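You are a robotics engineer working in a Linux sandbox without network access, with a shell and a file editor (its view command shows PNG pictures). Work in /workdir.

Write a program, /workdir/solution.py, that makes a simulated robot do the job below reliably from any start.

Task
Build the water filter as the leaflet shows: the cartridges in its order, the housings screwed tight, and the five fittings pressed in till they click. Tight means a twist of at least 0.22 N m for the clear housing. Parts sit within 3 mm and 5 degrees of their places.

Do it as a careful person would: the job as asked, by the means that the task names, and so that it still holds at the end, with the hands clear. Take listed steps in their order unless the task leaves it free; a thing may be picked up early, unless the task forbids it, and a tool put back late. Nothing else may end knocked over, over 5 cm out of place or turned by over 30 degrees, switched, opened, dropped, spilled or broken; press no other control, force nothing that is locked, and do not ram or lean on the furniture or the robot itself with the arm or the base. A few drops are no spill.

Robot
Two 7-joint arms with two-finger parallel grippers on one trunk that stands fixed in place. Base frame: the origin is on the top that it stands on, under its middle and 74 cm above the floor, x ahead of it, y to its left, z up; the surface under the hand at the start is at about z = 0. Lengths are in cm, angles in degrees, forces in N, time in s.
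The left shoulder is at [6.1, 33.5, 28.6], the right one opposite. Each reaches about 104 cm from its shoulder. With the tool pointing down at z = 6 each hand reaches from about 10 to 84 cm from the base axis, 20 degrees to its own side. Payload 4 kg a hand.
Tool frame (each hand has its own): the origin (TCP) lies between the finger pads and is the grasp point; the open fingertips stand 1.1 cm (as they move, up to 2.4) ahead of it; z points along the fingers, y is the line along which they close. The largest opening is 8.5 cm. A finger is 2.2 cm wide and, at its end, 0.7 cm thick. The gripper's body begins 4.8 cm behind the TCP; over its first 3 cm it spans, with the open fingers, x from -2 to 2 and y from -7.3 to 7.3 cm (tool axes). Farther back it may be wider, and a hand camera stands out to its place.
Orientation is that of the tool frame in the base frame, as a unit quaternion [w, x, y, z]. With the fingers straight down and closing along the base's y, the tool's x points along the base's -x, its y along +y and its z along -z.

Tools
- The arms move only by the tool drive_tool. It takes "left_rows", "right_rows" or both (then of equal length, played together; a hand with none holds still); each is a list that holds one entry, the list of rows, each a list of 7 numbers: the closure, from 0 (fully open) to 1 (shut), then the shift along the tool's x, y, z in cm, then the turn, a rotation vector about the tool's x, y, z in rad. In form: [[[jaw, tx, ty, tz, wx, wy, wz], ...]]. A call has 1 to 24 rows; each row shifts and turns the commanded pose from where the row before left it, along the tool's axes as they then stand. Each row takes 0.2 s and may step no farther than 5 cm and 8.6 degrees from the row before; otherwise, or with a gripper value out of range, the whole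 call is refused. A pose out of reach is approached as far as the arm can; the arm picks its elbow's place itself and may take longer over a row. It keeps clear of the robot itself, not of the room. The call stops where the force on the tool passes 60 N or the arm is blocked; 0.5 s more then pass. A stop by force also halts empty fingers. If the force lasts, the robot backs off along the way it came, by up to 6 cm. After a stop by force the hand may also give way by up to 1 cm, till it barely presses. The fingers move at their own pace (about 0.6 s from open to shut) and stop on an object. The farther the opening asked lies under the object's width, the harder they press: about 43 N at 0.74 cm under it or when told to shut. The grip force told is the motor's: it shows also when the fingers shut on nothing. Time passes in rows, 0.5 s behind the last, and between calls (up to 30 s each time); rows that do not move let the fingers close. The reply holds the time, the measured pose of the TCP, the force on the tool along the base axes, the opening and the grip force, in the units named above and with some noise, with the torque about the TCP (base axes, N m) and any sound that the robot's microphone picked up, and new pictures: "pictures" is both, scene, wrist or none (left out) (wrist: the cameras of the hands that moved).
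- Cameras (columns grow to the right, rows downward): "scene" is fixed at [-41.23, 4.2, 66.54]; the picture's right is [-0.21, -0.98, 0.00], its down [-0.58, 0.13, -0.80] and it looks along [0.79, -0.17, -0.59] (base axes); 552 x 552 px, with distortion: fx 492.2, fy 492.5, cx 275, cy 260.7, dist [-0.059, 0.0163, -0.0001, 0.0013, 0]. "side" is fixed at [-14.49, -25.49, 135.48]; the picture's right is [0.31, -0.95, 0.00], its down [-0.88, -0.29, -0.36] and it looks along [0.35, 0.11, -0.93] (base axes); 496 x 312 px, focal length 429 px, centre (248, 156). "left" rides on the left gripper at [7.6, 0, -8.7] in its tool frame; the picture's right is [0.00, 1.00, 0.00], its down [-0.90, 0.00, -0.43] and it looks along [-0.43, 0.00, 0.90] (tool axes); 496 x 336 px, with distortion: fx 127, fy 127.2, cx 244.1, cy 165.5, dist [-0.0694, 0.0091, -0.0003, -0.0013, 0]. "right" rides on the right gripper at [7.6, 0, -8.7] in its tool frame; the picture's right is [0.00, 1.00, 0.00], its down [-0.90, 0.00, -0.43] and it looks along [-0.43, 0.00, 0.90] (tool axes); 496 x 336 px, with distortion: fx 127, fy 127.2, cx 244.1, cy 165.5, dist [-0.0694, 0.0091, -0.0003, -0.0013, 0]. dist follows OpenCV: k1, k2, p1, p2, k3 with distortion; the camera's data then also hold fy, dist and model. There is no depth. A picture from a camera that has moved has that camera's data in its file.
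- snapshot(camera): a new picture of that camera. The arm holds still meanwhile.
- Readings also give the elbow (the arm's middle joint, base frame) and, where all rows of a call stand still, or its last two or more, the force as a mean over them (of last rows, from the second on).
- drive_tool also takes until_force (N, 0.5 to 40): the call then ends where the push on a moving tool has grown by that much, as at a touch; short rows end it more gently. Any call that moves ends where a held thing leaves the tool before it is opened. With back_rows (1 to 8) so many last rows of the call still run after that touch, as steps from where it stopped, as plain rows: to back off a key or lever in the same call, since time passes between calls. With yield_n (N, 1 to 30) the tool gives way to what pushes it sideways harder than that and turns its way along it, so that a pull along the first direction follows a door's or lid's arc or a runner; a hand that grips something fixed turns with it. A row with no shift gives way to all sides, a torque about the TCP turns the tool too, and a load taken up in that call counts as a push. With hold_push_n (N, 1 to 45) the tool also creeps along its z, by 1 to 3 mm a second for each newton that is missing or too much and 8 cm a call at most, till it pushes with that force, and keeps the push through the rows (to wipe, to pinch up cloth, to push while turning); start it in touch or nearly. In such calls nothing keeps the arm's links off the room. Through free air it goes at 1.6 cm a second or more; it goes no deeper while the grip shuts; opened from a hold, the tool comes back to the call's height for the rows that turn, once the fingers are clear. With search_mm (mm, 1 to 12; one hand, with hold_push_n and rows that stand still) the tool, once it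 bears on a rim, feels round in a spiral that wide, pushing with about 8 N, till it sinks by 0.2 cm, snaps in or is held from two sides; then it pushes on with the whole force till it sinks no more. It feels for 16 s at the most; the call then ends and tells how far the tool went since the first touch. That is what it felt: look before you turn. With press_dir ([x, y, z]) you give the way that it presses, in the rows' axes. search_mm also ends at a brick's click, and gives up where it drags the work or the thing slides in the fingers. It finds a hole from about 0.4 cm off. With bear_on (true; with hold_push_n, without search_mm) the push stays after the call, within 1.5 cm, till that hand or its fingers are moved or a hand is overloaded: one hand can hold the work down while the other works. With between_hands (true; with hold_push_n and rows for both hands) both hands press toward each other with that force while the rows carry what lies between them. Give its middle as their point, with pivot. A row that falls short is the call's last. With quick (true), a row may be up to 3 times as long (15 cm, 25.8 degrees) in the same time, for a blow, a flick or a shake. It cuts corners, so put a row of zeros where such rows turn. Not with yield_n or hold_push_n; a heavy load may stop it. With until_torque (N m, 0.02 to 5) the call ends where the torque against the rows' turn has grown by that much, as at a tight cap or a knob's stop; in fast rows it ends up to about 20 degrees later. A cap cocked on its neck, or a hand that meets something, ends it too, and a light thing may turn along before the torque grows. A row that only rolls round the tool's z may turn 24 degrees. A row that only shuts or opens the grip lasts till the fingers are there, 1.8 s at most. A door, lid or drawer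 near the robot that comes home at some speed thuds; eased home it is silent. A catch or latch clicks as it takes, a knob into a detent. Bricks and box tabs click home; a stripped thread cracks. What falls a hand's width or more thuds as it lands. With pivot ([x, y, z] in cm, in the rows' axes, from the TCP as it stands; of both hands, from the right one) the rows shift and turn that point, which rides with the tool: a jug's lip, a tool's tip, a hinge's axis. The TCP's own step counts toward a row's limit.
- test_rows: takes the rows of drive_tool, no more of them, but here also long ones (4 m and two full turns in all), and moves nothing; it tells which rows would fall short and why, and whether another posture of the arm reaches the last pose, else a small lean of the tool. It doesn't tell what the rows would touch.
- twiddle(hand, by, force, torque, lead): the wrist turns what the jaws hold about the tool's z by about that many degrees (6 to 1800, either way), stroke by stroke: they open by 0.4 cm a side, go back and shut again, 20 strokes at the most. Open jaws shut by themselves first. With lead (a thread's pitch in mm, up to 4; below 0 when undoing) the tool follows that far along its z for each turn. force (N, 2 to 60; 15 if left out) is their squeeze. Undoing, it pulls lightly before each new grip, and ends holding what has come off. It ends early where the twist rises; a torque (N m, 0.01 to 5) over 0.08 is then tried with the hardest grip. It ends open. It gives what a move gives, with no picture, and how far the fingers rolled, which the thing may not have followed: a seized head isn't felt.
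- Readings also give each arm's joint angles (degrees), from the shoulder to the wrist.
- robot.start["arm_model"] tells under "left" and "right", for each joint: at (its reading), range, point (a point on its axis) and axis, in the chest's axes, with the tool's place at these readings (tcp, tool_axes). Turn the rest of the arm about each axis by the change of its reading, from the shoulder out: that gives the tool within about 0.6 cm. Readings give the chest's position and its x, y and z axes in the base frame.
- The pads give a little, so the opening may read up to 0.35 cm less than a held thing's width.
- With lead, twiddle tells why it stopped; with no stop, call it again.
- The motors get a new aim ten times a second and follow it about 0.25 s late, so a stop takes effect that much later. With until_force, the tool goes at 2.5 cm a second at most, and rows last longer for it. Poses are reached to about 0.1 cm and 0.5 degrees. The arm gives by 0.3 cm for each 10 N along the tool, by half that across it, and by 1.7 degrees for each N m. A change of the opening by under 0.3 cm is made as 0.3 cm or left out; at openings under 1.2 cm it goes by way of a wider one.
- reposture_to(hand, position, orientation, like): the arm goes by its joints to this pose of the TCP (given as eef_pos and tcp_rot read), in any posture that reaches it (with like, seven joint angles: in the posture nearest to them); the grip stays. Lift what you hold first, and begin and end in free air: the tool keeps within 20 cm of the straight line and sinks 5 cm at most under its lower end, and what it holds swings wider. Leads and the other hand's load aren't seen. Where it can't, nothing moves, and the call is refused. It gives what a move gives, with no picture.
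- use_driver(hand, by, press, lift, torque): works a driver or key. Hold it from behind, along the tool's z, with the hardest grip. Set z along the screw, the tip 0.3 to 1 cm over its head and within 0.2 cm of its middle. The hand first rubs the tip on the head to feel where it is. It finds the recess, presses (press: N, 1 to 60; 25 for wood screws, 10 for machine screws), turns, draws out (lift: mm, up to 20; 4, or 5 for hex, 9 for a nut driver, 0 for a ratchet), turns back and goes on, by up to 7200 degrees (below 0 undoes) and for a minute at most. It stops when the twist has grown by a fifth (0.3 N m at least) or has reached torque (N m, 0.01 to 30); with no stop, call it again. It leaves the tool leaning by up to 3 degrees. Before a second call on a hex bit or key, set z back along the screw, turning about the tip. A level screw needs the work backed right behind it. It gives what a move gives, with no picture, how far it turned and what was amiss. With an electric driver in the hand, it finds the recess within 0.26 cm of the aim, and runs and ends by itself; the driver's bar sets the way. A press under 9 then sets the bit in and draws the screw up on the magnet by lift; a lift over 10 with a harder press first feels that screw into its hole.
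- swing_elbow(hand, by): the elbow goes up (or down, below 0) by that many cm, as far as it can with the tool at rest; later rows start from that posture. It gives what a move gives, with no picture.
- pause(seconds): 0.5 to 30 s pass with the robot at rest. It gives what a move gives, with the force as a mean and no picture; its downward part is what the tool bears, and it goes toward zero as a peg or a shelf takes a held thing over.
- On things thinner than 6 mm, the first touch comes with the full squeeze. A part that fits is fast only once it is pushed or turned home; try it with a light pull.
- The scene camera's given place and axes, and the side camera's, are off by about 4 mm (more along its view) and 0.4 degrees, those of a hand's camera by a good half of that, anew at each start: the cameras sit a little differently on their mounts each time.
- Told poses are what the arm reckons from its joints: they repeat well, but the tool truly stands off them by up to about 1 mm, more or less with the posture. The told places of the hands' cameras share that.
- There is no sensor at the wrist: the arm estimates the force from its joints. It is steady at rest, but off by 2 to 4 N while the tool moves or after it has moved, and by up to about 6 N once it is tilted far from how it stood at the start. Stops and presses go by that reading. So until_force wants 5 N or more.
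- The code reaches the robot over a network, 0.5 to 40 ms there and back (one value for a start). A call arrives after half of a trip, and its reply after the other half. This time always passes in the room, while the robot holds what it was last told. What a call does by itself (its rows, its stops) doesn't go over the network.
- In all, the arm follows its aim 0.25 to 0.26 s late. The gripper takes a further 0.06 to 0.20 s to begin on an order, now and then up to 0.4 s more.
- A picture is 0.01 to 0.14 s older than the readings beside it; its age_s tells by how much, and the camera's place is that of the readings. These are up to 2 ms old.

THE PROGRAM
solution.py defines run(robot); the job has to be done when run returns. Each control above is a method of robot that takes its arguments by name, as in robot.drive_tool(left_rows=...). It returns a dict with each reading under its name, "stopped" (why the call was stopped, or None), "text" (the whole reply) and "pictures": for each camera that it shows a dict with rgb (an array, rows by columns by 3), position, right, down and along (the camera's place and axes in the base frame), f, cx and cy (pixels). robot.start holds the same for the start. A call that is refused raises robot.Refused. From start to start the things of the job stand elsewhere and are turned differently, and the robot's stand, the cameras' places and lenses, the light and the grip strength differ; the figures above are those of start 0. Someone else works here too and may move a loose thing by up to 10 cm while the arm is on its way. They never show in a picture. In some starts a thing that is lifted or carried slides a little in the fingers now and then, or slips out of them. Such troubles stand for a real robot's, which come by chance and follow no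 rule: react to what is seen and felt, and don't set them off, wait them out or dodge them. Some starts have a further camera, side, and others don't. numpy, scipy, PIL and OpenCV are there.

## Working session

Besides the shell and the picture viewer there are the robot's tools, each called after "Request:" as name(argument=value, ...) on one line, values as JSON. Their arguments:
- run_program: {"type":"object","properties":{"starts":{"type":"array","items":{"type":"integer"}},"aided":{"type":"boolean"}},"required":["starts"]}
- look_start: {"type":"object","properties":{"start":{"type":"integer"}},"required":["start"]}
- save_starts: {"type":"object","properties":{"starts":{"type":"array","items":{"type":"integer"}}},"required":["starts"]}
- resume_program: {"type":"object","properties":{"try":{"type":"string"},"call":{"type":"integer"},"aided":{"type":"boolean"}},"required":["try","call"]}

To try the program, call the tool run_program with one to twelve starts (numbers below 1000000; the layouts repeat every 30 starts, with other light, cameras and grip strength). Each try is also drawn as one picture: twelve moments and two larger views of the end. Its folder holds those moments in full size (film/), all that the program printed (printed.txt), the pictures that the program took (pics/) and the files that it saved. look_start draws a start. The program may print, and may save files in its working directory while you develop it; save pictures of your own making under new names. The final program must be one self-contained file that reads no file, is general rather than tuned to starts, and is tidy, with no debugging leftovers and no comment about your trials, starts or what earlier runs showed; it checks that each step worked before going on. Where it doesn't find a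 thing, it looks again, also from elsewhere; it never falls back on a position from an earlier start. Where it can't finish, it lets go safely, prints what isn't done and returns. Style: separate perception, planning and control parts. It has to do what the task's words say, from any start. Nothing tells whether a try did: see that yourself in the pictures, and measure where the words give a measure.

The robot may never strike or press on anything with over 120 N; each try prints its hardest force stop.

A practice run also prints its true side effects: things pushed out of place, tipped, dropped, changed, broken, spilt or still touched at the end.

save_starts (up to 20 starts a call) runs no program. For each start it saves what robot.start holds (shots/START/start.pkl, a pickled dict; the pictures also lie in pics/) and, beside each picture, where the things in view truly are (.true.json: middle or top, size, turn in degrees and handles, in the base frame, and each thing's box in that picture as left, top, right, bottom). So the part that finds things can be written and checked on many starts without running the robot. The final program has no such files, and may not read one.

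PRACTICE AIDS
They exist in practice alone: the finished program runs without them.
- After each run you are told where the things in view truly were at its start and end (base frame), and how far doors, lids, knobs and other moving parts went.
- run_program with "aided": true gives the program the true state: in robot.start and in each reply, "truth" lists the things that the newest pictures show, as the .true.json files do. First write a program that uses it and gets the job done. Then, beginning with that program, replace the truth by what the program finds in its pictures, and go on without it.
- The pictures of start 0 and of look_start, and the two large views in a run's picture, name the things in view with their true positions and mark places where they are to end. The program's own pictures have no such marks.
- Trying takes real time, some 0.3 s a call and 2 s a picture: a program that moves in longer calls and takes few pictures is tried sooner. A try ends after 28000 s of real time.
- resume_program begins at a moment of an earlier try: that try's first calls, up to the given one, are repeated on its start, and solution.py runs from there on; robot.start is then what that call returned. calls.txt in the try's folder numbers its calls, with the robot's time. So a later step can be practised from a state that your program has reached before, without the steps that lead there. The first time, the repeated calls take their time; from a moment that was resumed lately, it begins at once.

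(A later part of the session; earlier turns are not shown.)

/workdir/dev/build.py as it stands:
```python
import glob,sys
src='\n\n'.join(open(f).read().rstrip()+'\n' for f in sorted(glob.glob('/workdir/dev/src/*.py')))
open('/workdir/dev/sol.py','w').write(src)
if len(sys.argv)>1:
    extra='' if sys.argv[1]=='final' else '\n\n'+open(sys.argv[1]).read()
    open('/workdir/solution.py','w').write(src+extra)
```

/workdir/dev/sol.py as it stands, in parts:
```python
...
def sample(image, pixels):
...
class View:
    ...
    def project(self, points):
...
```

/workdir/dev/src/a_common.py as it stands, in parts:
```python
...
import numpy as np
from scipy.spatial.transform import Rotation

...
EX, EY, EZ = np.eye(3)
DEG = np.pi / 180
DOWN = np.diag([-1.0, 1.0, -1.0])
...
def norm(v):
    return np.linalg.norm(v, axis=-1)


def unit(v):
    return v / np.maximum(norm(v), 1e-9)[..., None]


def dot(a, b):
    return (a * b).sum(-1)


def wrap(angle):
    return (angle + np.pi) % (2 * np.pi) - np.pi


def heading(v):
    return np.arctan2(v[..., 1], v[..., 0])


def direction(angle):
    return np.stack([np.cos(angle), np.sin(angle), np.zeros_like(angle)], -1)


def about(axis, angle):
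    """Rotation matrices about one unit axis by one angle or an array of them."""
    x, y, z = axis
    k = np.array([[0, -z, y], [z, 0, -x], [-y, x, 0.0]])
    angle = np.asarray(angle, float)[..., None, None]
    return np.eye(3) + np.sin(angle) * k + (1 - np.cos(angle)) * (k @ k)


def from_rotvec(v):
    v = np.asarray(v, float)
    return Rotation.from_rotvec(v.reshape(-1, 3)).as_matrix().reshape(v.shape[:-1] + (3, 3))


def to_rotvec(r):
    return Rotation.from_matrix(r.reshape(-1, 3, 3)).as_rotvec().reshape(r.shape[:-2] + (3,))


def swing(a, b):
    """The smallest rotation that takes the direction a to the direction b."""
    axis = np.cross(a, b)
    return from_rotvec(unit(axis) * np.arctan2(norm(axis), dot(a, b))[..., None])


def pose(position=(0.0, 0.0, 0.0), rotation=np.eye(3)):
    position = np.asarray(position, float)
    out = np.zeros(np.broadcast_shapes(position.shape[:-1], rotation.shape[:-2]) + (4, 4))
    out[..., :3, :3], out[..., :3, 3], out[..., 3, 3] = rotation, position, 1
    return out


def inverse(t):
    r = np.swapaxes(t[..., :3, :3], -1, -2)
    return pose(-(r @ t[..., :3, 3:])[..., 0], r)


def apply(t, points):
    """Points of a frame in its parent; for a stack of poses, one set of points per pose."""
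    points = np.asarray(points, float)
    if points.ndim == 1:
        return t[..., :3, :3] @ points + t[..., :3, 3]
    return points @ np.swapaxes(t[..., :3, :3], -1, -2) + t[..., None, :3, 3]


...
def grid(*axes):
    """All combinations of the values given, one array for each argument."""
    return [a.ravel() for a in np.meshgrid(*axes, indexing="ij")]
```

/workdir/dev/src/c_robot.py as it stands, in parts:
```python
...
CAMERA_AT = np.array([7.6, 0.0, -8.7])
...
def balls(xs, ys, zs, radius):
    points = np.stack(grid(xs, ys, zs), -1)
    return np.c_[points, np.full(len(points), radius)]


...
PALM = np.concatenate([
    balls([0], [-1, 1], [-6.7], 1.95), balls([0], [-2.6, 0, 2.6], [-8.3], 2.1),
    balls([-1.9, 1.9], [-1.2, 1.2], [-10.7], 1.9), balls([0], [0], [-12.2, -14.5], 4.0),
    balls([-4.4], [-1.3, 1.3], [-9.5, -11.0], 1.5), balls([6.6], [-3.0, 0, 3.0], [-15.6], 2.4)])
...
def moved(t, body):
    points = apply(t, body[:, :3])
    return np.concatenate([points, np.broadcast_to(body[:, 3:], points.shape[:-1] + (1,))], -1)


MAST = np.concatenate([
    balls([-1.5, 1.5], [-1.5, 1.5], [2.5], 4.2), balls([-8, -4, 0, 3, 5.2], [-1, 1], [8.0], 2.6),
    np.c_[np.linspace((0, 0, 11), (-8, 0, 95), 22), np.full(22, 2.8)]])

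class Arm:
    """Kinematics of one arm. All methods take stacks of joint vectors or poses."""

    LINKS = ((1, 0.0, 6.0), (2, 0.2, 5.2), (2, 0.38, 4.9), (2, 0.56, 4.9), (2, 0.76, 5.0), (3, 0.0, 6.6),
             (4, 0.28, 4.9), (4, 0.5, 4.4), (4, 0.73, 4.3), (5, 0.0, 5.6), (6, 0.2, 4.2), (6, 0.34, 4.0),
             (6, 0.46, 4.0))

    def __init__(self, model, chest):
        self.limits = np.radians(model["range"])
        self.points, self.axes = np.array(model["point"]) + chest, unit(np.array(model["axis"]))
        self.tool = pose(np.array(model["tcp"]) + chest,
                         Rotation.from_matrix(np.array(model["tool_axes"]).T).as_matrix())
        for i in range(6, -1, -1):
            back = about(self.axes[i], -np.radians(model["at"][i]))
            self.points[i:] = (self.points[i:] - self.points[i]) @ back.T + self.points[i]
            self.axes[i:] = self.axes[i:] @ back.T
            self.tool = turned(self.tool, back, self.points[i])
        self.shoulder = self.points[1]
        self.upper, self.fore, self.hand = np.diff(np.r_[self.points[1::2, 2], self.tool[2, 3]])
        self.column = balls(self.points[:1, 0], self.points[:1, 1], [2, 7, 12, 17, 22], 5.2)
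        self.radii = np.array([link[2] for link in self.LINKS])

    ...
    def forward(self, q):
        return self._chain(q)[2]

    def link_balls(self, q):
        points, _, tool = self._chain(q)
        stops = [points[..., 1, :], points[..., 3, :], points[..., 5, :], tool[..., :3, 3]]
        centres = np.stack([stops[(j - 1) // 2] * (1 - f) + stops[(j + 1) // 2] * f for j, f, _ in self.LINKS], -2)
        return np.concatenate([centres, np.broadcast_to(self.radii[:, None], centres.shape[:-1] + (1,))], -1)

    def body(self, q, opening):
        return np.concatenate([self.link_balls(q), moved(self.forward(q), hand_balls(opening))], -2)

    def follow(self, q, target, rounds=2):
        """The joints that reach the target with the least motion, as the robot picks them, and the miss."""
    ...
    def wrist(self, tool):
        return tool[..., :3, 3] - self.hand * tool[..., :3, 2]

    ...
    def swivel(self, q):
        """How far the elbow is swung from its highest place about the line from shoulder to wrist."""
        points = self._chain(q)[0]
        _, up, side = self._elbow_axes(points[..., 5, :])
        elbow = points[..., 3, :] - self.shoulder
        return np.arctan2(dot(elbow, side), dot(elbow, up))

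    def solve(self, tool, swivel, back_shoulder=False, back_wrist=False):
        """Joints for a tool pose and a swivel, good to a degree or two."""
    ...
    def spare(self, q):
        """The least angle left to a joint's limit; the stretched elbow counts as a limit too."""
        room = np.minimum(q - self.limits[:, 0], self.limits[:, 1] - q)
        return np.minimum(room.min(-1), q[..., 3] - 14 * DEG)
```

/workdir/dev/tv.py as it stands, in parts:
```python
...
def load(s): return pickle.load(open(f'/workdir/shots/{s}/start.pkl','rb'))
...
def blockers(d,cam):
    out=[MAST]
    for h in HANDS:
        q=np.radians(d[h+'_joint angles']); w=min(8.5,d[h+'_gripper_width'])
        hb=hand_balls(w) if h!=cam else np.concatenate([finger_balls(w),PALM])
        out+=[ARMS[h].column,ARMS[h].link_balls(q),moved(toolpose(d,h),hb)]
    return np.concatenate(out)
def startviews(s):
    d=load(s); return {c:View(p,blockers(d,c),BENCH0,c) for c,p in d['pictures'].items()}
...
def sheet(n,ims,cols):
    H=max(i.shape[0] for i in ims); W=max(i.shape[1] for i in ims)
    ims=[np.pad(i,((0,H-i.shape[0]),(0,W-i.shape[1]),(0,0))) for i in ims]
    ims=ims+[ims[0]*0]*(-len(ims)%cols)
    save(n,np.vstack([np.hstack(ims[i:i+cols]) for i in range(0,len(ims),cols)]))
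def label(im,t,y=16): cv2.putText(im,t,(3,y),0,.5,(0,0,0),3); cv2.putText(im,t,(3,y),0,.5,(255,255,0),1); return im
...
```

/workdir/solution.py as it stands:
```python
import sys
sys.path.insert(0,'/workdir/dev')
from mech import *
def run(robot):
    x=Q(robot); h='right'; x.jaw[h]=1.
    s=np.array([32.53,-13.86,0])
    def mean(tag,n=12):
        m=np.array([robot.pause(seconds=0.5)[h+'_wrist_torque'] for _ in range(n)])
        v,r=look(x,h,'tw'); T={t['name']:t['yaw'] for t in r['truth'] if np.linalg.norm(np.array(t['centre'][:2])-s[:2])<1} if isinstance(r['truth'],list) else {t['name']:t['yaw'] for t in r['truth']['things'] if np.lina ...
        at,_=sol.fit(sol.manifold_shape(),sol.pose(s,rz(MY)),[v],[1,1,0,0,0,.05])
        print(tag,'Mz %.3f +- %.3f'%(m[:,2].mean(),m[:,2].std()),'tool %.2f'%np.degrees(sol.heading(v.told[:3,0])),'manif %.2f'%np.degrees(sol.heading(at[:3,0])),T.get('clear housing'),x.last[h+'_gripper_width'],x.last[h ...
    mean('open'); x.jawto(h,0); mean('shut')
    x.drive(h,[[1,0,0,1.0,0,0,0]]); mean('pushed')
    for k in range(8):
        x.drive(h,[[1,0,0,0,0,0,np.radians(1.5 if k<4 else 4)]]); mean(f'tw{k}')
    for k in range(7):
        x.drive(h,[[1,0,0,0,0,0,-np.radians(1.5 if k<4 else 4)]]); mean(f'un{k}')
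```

View /workdir/v/mask.png

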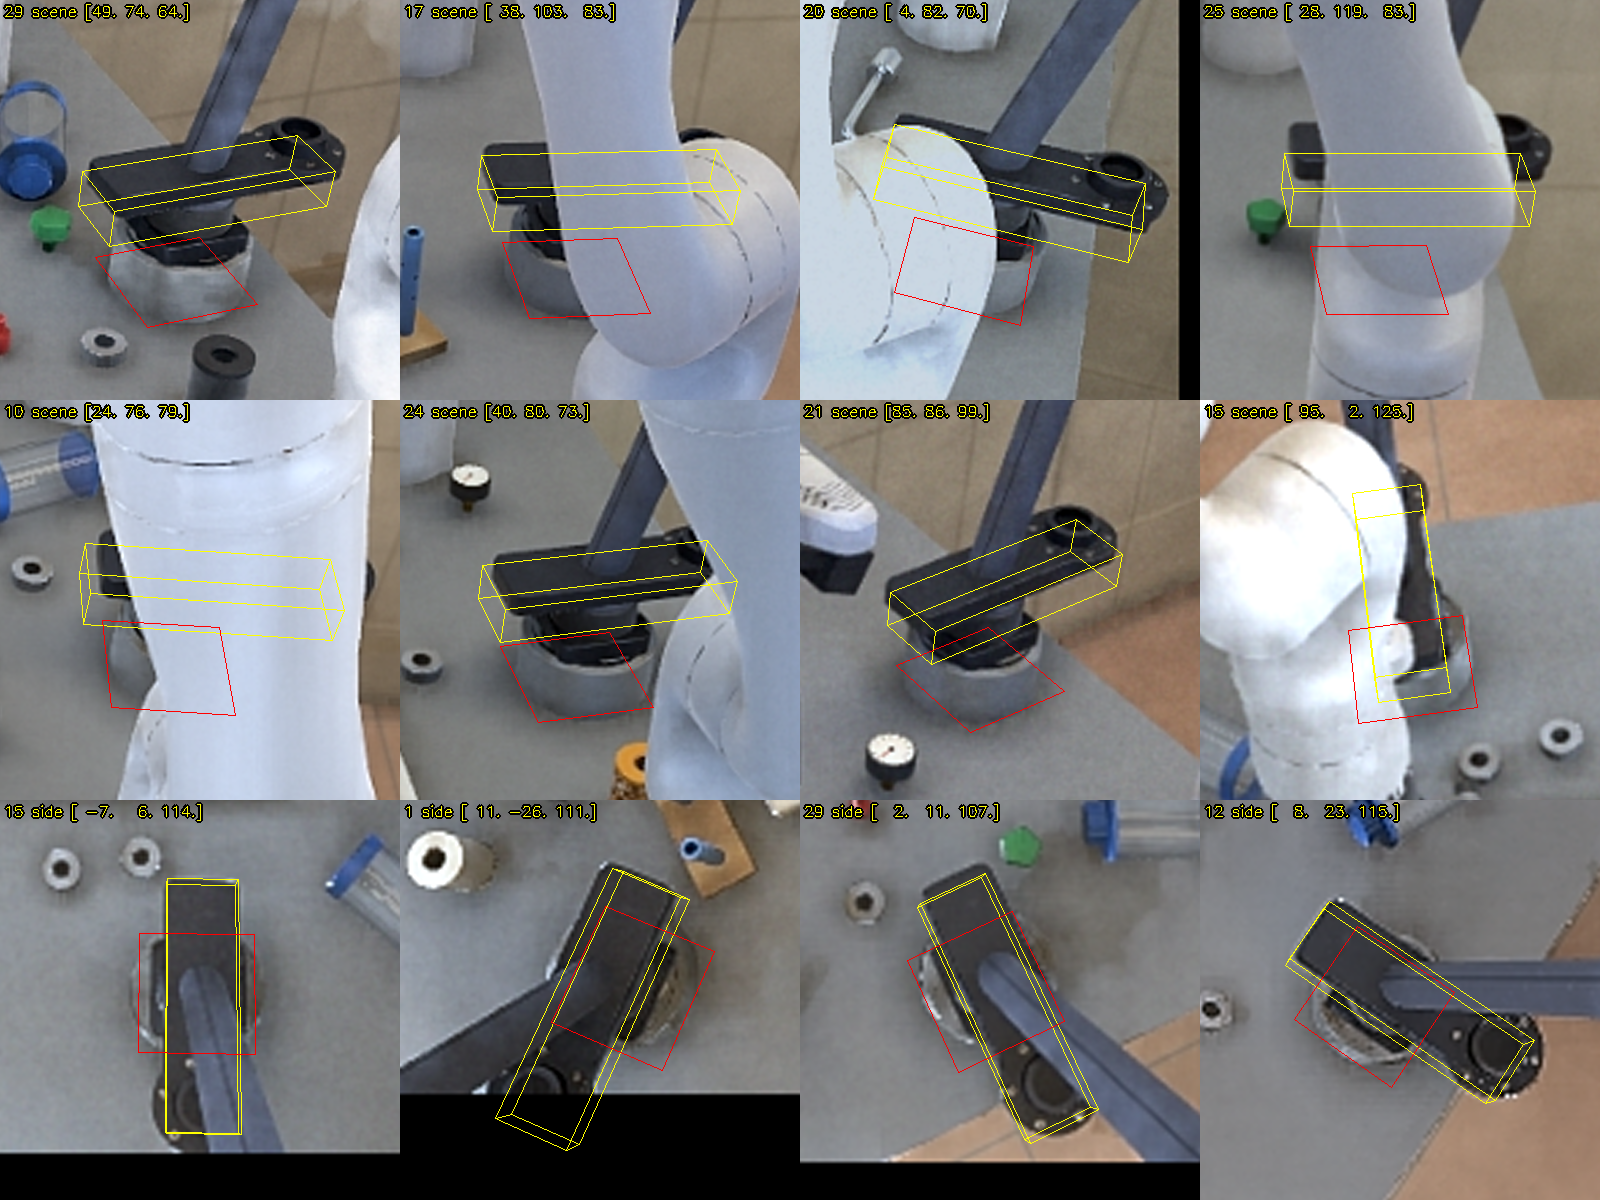

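```bash
cd /workdir/dev
python3 - <<'E'
import re
s=open('src/c_robot.py').read()
a=s.index('MAST = '); b=s.index('class Arm')
s=s[:a]+'''MAST_FOOT = np.concatenate([
    np.c_[2.9 * direction(np.arange(10) * np.pi / 5) + 2.2 * EZ, np.full(10, 2.6)], balls([0], [0], [6], 3.0),
    balls(np.linspace(-9.8, 6.5, 11), [-1.5, 1.5], [9.8], 1.4)])
MAST_POLE = np.concatenate([np.c_[np.linspace((0.5, 0, 12), (-18, 0, 78), 24), np.full(24, 2.4)],
                            balls([-13], [-4.5, 4.5], [82], 6.0)])


'''+s[b:]
s=s.replace("self.column = balls(self.points[:1, 0], self.points[:1, 1], [2, 7, 12, 17, 22], 5.2)",
"self.column = balls(self.points[:1, 0], self.points[:1, 1], np.arange(1, 30, 3.5), 5.2)")
open('src/c_robot.py','w').write(s)
t=open('tv.py').read().replace('out=[MAST]','out=[MAST_FOOT,MAST_POLE]'); open('tv.py','w').write(t)
E
cat > src/e_motion.py <<'E'
# ======================================================================================
# Planning: free room and paths
# ======================================================================================

ROW_STEP, ROW_TURN, ROW_ROLL = 4.7, 8.2 * DEG, 23 * DEG
TRAVEL_MARGIN, TRAVEL_HEIGHT = 1.2, 13.0


class Block:
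    """A box to keep clear of."""

    def __init__(self, frame, low, high, margin=0.0):
        self.frame = frame @ pose(np.add(low, high) / 2)
        self.half, self.margin = np.subtract(high, low) / 2, margin
        extent = np.abs(self.frame[:3, :3]) @ self.half + margin
        self.low, self.high = self.frame[:3, 3] - extent, self.frame[:3, 3] + extent

    def distance(self, points):
        out = np.abs((points - self.frame[:3, 3]) @ self.frame[:3, :3]) - self.half
        return norm(np.maximum(out, 0)) + np.minimum(out.max(-1), 0) - self.margin


class Drums:
    """A shape to keep clear of."""

    def __init__(self, shape, at, margin=0.0):
        self.shape, self.back, self.margin = shape, inverse(at), margin
        hull = apply(at, shape.hull)
        self.low, self.high = hull.min(0) - margin, hull.max(0) + margin

    def distance(self, points):
        shape = self.shape
        line = apply(self.back, points)[:, None] - shape.a
        along = dot(line, shape.axis)
        out = np.sqrt(np.maximum(dot(line, line) - along ** 2, 0)) - shape.radius
        beyond = np.abs(along - shape.length / 2) - shape.length / 2
        inside = np.minimum(np.maximum(out, beyond), 0)
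        return (np.hypot(np.maximum(out, 0), np.maximum(beyond, 0)) + inside).min(1) - self.margin


class Balls:
    """A part of the robot to keep clear of."""

    def __init__(self, body, margin=0.0):
        self.centres, self.radii = body[:, :3], body[:, 3] + margin
        self.low = (self.centres - self.radii[:, None]).min(0)
        self.high = (self.centres + self.radii[:, None]).max(0)

    def distance(self, points):
        return (cdist(points, self.centres) - self.radii).min(1)


def gaps(solids, body, reach=3.0, bench=True):
    """The room between each ball and the nearest solid or the bench, up to the reach."""
    flat = body.reshape(-1, 4)
    points, radii = flat[:, :3], flat[:, 3]
    gap = np.minimum(points[:, 2] - radii, reach) if bench else np.full(len(flat), float(reach))
    if len(flat):
        low, high = (np.ascontiguousarray(points.T) + side * (radii + reach) for side in (-1, 1))
        least, most = low.min(1), high.max(1)
        for solid in solids:
            if (solid.low < most).all() and (solid.high > least).all():
                near = np.flatnonzero((low[1] < solid.high[1]) & (high[1] > solid.low[1]) & (low[2] < solid.high[2]))
                near = near[(low[0, near] < solid.high[0]) & (high[0, near] > solid.low[0])]
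                if len(near):
                    gap[near] = np.minimum(gap[near], solid.distance(points[near]) - radii[near])
    return gap.reshape(body.shape[:-1])


def link_gap(arm, solids, q):
    """The room round the arm's links; its column counts from the forearm on, its upper arm for the hand."""
    links, hand = arm.link_balls(q), moved(arm.forward(q), PALM[-9:])
    gap = np.minimum(gaps(solids, links[..., 2:, :]).min(-1), gaps([Balls(arm.column)], links[..., 7:, :]).min(-1))
    line = hand[..., :, None, :] - links[..., None, 1:5, :] * [1, 1, 1, -1]
    return np.minimum(gap, (norm(line[..., :3]) - line[..., 3]).min((-1, -2)))


def strain(arm, q):
    """A cost, in seconds, for postures near the joints' limits."""
    return 0.012 * np.maximum(22 - arm.spare(q) / DEG, 0) ** 2 + 0.6 * np.sum((q[..., ::2] / np.pi) ** 4, -1)


def reach_cost(arm, solids, tools):
    """How awkward each tool pose is for the arm in its best posture; infinite where it can't be had."""
    cost = np.full(tools.shape[:-2], np.inf)
    span = norm(arm.wrist(tools) - arm.shoulder)
    near = (span > 25.0) & (span < arm.upper + arm.fore - 1.0)
    swivels = np.array([0, -25, 25]) * DEG
    q = arm.solve(tools[near][:, None], swivels + np.zeros((near.sum(), 1)))
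    bend = arm.limits[5, 1] - np.abs(q[..., 5])
    room = link_gap(arm, solids, q)
    each = 2 * np.abs(swivels) + 1.2 * (3 - room) + 0.1 * np.maximum(15 - bend / DEG, 0)
    each = np.where((bend > 4 * DEG) & (room > 0.5), each, np.inf).min(-1, initial=np.inf)
    cost[near] = each + 0.6 * np.maximum(29 - span[near], 0) + 0.4 * np.maximum(span[near] - 67, 0)
    return cost


def rows_needed(poses, step=ROW_STEP, turn=ROW_TURN):
    """The rows that each leg between the poses takes."""
    a, b = poses[..., :-1, :, :], poses[..., 1:, :, :]
    cosine = (np.sum(a[..., :3, :3] * b[..., :3, :3], (-1, -2)) - 1) / 2
    return np.maximum(norm((b - a)[..., :3, 3]) / step, np.arccos(np.clip(cosine, -1, 1)) / turn)


def resample(poses, step=ROW_STEP, turn=ROW_TURN):
    """Evenly spaced poses along a chain of poses, from its first to its last."""
    poses = np.asarray(poses)
    marks = np.r_[0, np.cumsum(rows_needed(poses, step, turn) + 1e-6)]
    place = np.interp(np.linspace(0, marks[-1], int(np.ceil(marks[-1])) + 1), marks, np.arange(len(poses)))
    leg = np.minimum(place.astype(int), len(poses) - 2)
    a, b, share = poses[leg], poses[leg + 1], (place - leg)[:, None]
    twist = to_rotvec(np.swapaxes(a[:, :3, :3], 1, 2) @ b[:, :3, :3])
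    return pose(a[:, :3, 3] + share * (b - a)[:, :3, 3], a[:, :3, :3] @ from_rotvec(share * twist))


def tool_rotation(yaw, tilt=np.zeros(3)):
    """The tool pointing down, turned about the vertical and then tilted by a level rotation vector."""
    return from_rotvec(tilt) @ about(EZ, yaw) @ DOWN


def yaw_and_tilt(tool):
    tilt = swing(-EZ, tool[..., :3, 2])
    return heading((np.swapaxes(tilt, -1, -2) @ tool[..., :3, :3])[..., 1]) - np.pi / 2, to_rotvec(tilt)


def routes(arm, start, goals, laps, heights, bulges):
    """Chains of poses that rise, swing round the shoulder and sink; laps adds whole turns of the tool."""
    share = np.r_[0, 0, np.linspace(0, 1, 17), 1, 1]
    risen = np.r_[0, 0.5, np.ones(17), 0.5, 0]

    def blend(a, b):
        return a + np.multiply.outer(b - a, share)

    (yaw0, tilt0), (yaw1, tilt1) = yaw_and_tilt(start), yaw_and_tilt(goals)
    tilt = tilt0 + share[:, None] * (tilt1 - tilt0)[:, None]
    rotation = tool_rotation(blend(yaw0, yaw0 + wrap(yaw1 - yaw0) + 2 * np.pi * laps), tilt)
    wrist0, wrist1 = arm.wrist(start) - arm.shoulder, arm.wrist(goals) - arm.shoulder
    radius = blend(norm(wrist0[:2]), norm(wrist1[:, :2])) + np.outer(bulges, np.sin(np.pi * share))
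    tcp = arm.shoulder + radius[..., None] * direction(blend(heading(wrist0), heading(wrist1)))
    tcp = tcp + arm.hand * rotation[..., 2]
    low = blend(start[2, 3], goals[:, 2, 3])
    high = np.maximum(start[2, 3], heights)[:, None] * (1 - share) + np.outer(np.maximum(goals[:, 2, 3], heights), share)
    tcp[..., 2] = low + risen * (high - low)
    return pose(tcp, rotation)


@dataclass
class Path:
    cost: float
    goal: int
    poses: np.ndarray
    joints: np.ndarray


def find_path(arm, solids, q, start, body, goals, costs, tails=None):
    """The cheapest free path to one of the goals, from which the arm can go on through that goal's tail."""
    own = solids + [Balls(arm.column, 0.5)]
    for bulges, lifts in (((0,), (0, 6, 13, 21)), ((-9, 0, 10), (0, 10, 20, 30))):
        index, laps, bulge, lift = grid(np.arange(len(goals)), (-1, 0, 1), bulges, lifts)
        turn = wrap(yaw_and_tilt(goals)[0] - yaw_and_tilt(start)[0])[index] + 2 * np.pi * laps
        level = np.minimum(start[2, 3], goals[index, 2, 3])
        keep = (np.abs(turn) < 345 * DEG) & ((lift == 0) | (level + lift < 45))
        index, laps, bulge, lift, level = index[keep], laps[keep], bulge[keep], lift[keep], level[keep]
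        chains = routes(arm, start, goals[index], laps, level + lift, bulge)
        moves = chains.shape[1]
        cost = costs[index] + 0.2 * rows_needed(chains).sum(1)
        if tails is not None:
            chains = np.concatenate([chains, tails[index]], 1)
        joints = np.zeros(chains.shape[:2] + (7,))
        joints[:, 0], alive = q, np.arange(len(chains))
        for k in range(1, chains.shape[1]):
            joints[alive, k], miss = arm.follow(joints[alive, k - 1], chains[alive, k], 2 if k < moves else 3)
            alive = alive[(arm.spare(joints[alive, k]) > min(3 * DEG, arm.spare(q) - 0.3 * DEG)) & (miss < 2.5)]
        ends = joints[alive, moves - 1:]
        cost[alive] += (strain(arm, ends).max(1) + 1.5 * arm.swivel(ends[:, 0]) ** 2
                        + 0.4 * np.abs(np.diff(joints[alive, :, :6], axis=1)).max(2).sum(1))
        best = None
        for i in alive[np.argsort(cost[alive])][:150]:
            if best is not None and cost[i] > best.cost:
                break
            poses = resample(chains[i, :moves])
            extra = path_risk(arm, solids, own, body, poses, joints[i])
            if np.isfinite(extra) and (best is None or cost[i] + extra < best.cost):
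                best = Path(cost[i] + extra, index[i], poses, joints[i, moves - 1])
        if best is not None:
            return best
    return None


def path_risk(arm, solids, own, body, poses, joints):
    """A cost for passing things closely or travelling low; infinite where the path isn't free."""
    swept = moved(resample(poses, 1.3, 5 * DEG), body)
    room = gaps(own, swept).min(1)
    ends = min(room[0], room[-1])
    if room.min() < min(TRAVEL_MARGIN, ends - 0.1):
        return np.inf
    links = link_gap(arm, solids, joints)
    if links.min() < min(0.8, links[0] - 0.1):
        return np.inf
    place = swept[:, :, :2].mean(1)
    away = np.minimum(norm(place - place[0]), norm(place - place[-1])) > 7
    low = np.maximum(TRAVEL_HEIGHT - (swept[..., 2] - swept[..., 3]).min(1), 0)
    return 1.0 * (ends - room.min()) + 1.0 * (3 - links.min()) + 0.02 * np.sum(low * away)


def pick_goals(arm, solids, start, body, tools, costs, count=20):
    """The indices of the most promising tool poses that are free and in reach, and what each costs."""
    costs = costs + reach_cost(arm, solids, tools)
    good = np.flatnonzero(np.isfinite(costs))
    room = gaps(solids + [Balls(arm.column, 0.5)], moved(tools[good], body)).min(1, initial=3)
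    costs[good] += np.where(room > TRAVEL_MARGIN, 0.5 * (3 - room), np.inf)
    trip = 0.2 * rows_needed(np.stack([np.broadcast_to(start, tools.shape), tools], 1))[:, 0]
    order = np.argsort(costs + 0.6 * trip)[:count]
    order = order[np.isfinite(costs[order])]
    return order, costs[order]


def looking_poses(solids, target, distance, earlier=(), yaw=None):
    """Tool poses whose camera has the target in view, and how poor each view is."""
    tilts = np.concatenate([np.zeros((1, 3))] + [size * DEG * direction(np.arange(6) * np.pi / 3) for size in (22, 42)])
    yaws, tilt, side, far = grid(np.arange(12) * np.pi / 6, np.arange(len(tilts)), (-0.42, 0, 0.42), (1.0, 1.45))
    rotation = tool_rotation(yaws, tilts[tilt])
    ray = (rotation @ unit(np.stack([np.full_like(side, -0.3), side, np.ones_like(side)], -1))[..., None])[..., 0]
    eye = target - distance * far[:, None] * ray
    cost = 2 * norm(tilts[tilt]) + 5 * (far - 1) + 12 * np.maximum(np.arccos(-ray[:, 2]) - 40 * DEG, 0)
    for other in earlier:
        apart = np.arccos(np.clip(ray @ unit(target - other), -1, 1))
        cost += 10 * np.maximum(42 * DEG - apart, 0)
    if yaw is not None:
        cost += 8 * np.abs(wrap(yaws - yaw))
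    sight = target - np.linspace(2.5, distance, 9)[:, None] * ray[:, None]
    room = gaps(solids, np.concatenate([sight, np.zeros(sight.shape[:2] + (1,))], -1), bench=False).min(1)
    return pose(eye - rotation @ CAMERA_AT, rotation), cost + 3 * np.maximum(1.5 - room, 0) + 8 * (room < 0)


def resting_poses(arm):
    """High poses round the arm's shoulder, on its own side, where it can wait."""
    angle, radius, z, yaw = grid(np.array([-25, 0, 25, 50, 80, 110]) * DEG * np.sign(arm.shoulder[1]), (28, 40),
                                 (24, 38), np.arange(4) * np.pi / 2)
    tcp = arm.shoulder * [1, 1, 0] + radius[:, None] * direction(angle) + z[:, None] * EZ
    return pose(tcp, tool_rotation(yaw + angle))
E
sed -i 's/^from scipy.spatial.transform import Rotation/from scipy.spatial.distance import cdist\nfrom scipy.spatial.transform import Rotation/' src/a_common.py
cat > t4.py <<'E'
from tv import *
M=pickle.load(open('manif.pkl','rb'))
ims=[]
for s in (2,5,8,16):
  v=startviews(s)['side']
  for z in (-74,0):
    xs,ys=np.meshgrid(np.arange(20,100,.25),np.arange(70,-70,-.25))
    P=apply(M[s],np.stack([xs,ys,xs*0+z],-1).reshape(-1,3))
    im=np.clip(sample(v.colour,v.project(P))*120,0,255).astype(np.uint8).reshape(xs.shape+(3,)).copy()
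    for x in (60,70,80): im[::6,int((x-20)*4)]=(255,255,0)
    im[int((70-47)*4),::6]=(255,255,0)
    ims.append(label(im,f'{s} z={z}'))
sheet('m0',ims[::2]+ims[1:2],5)
E
python3 build.py; python3 t4.py
```

```text
(no output)
```

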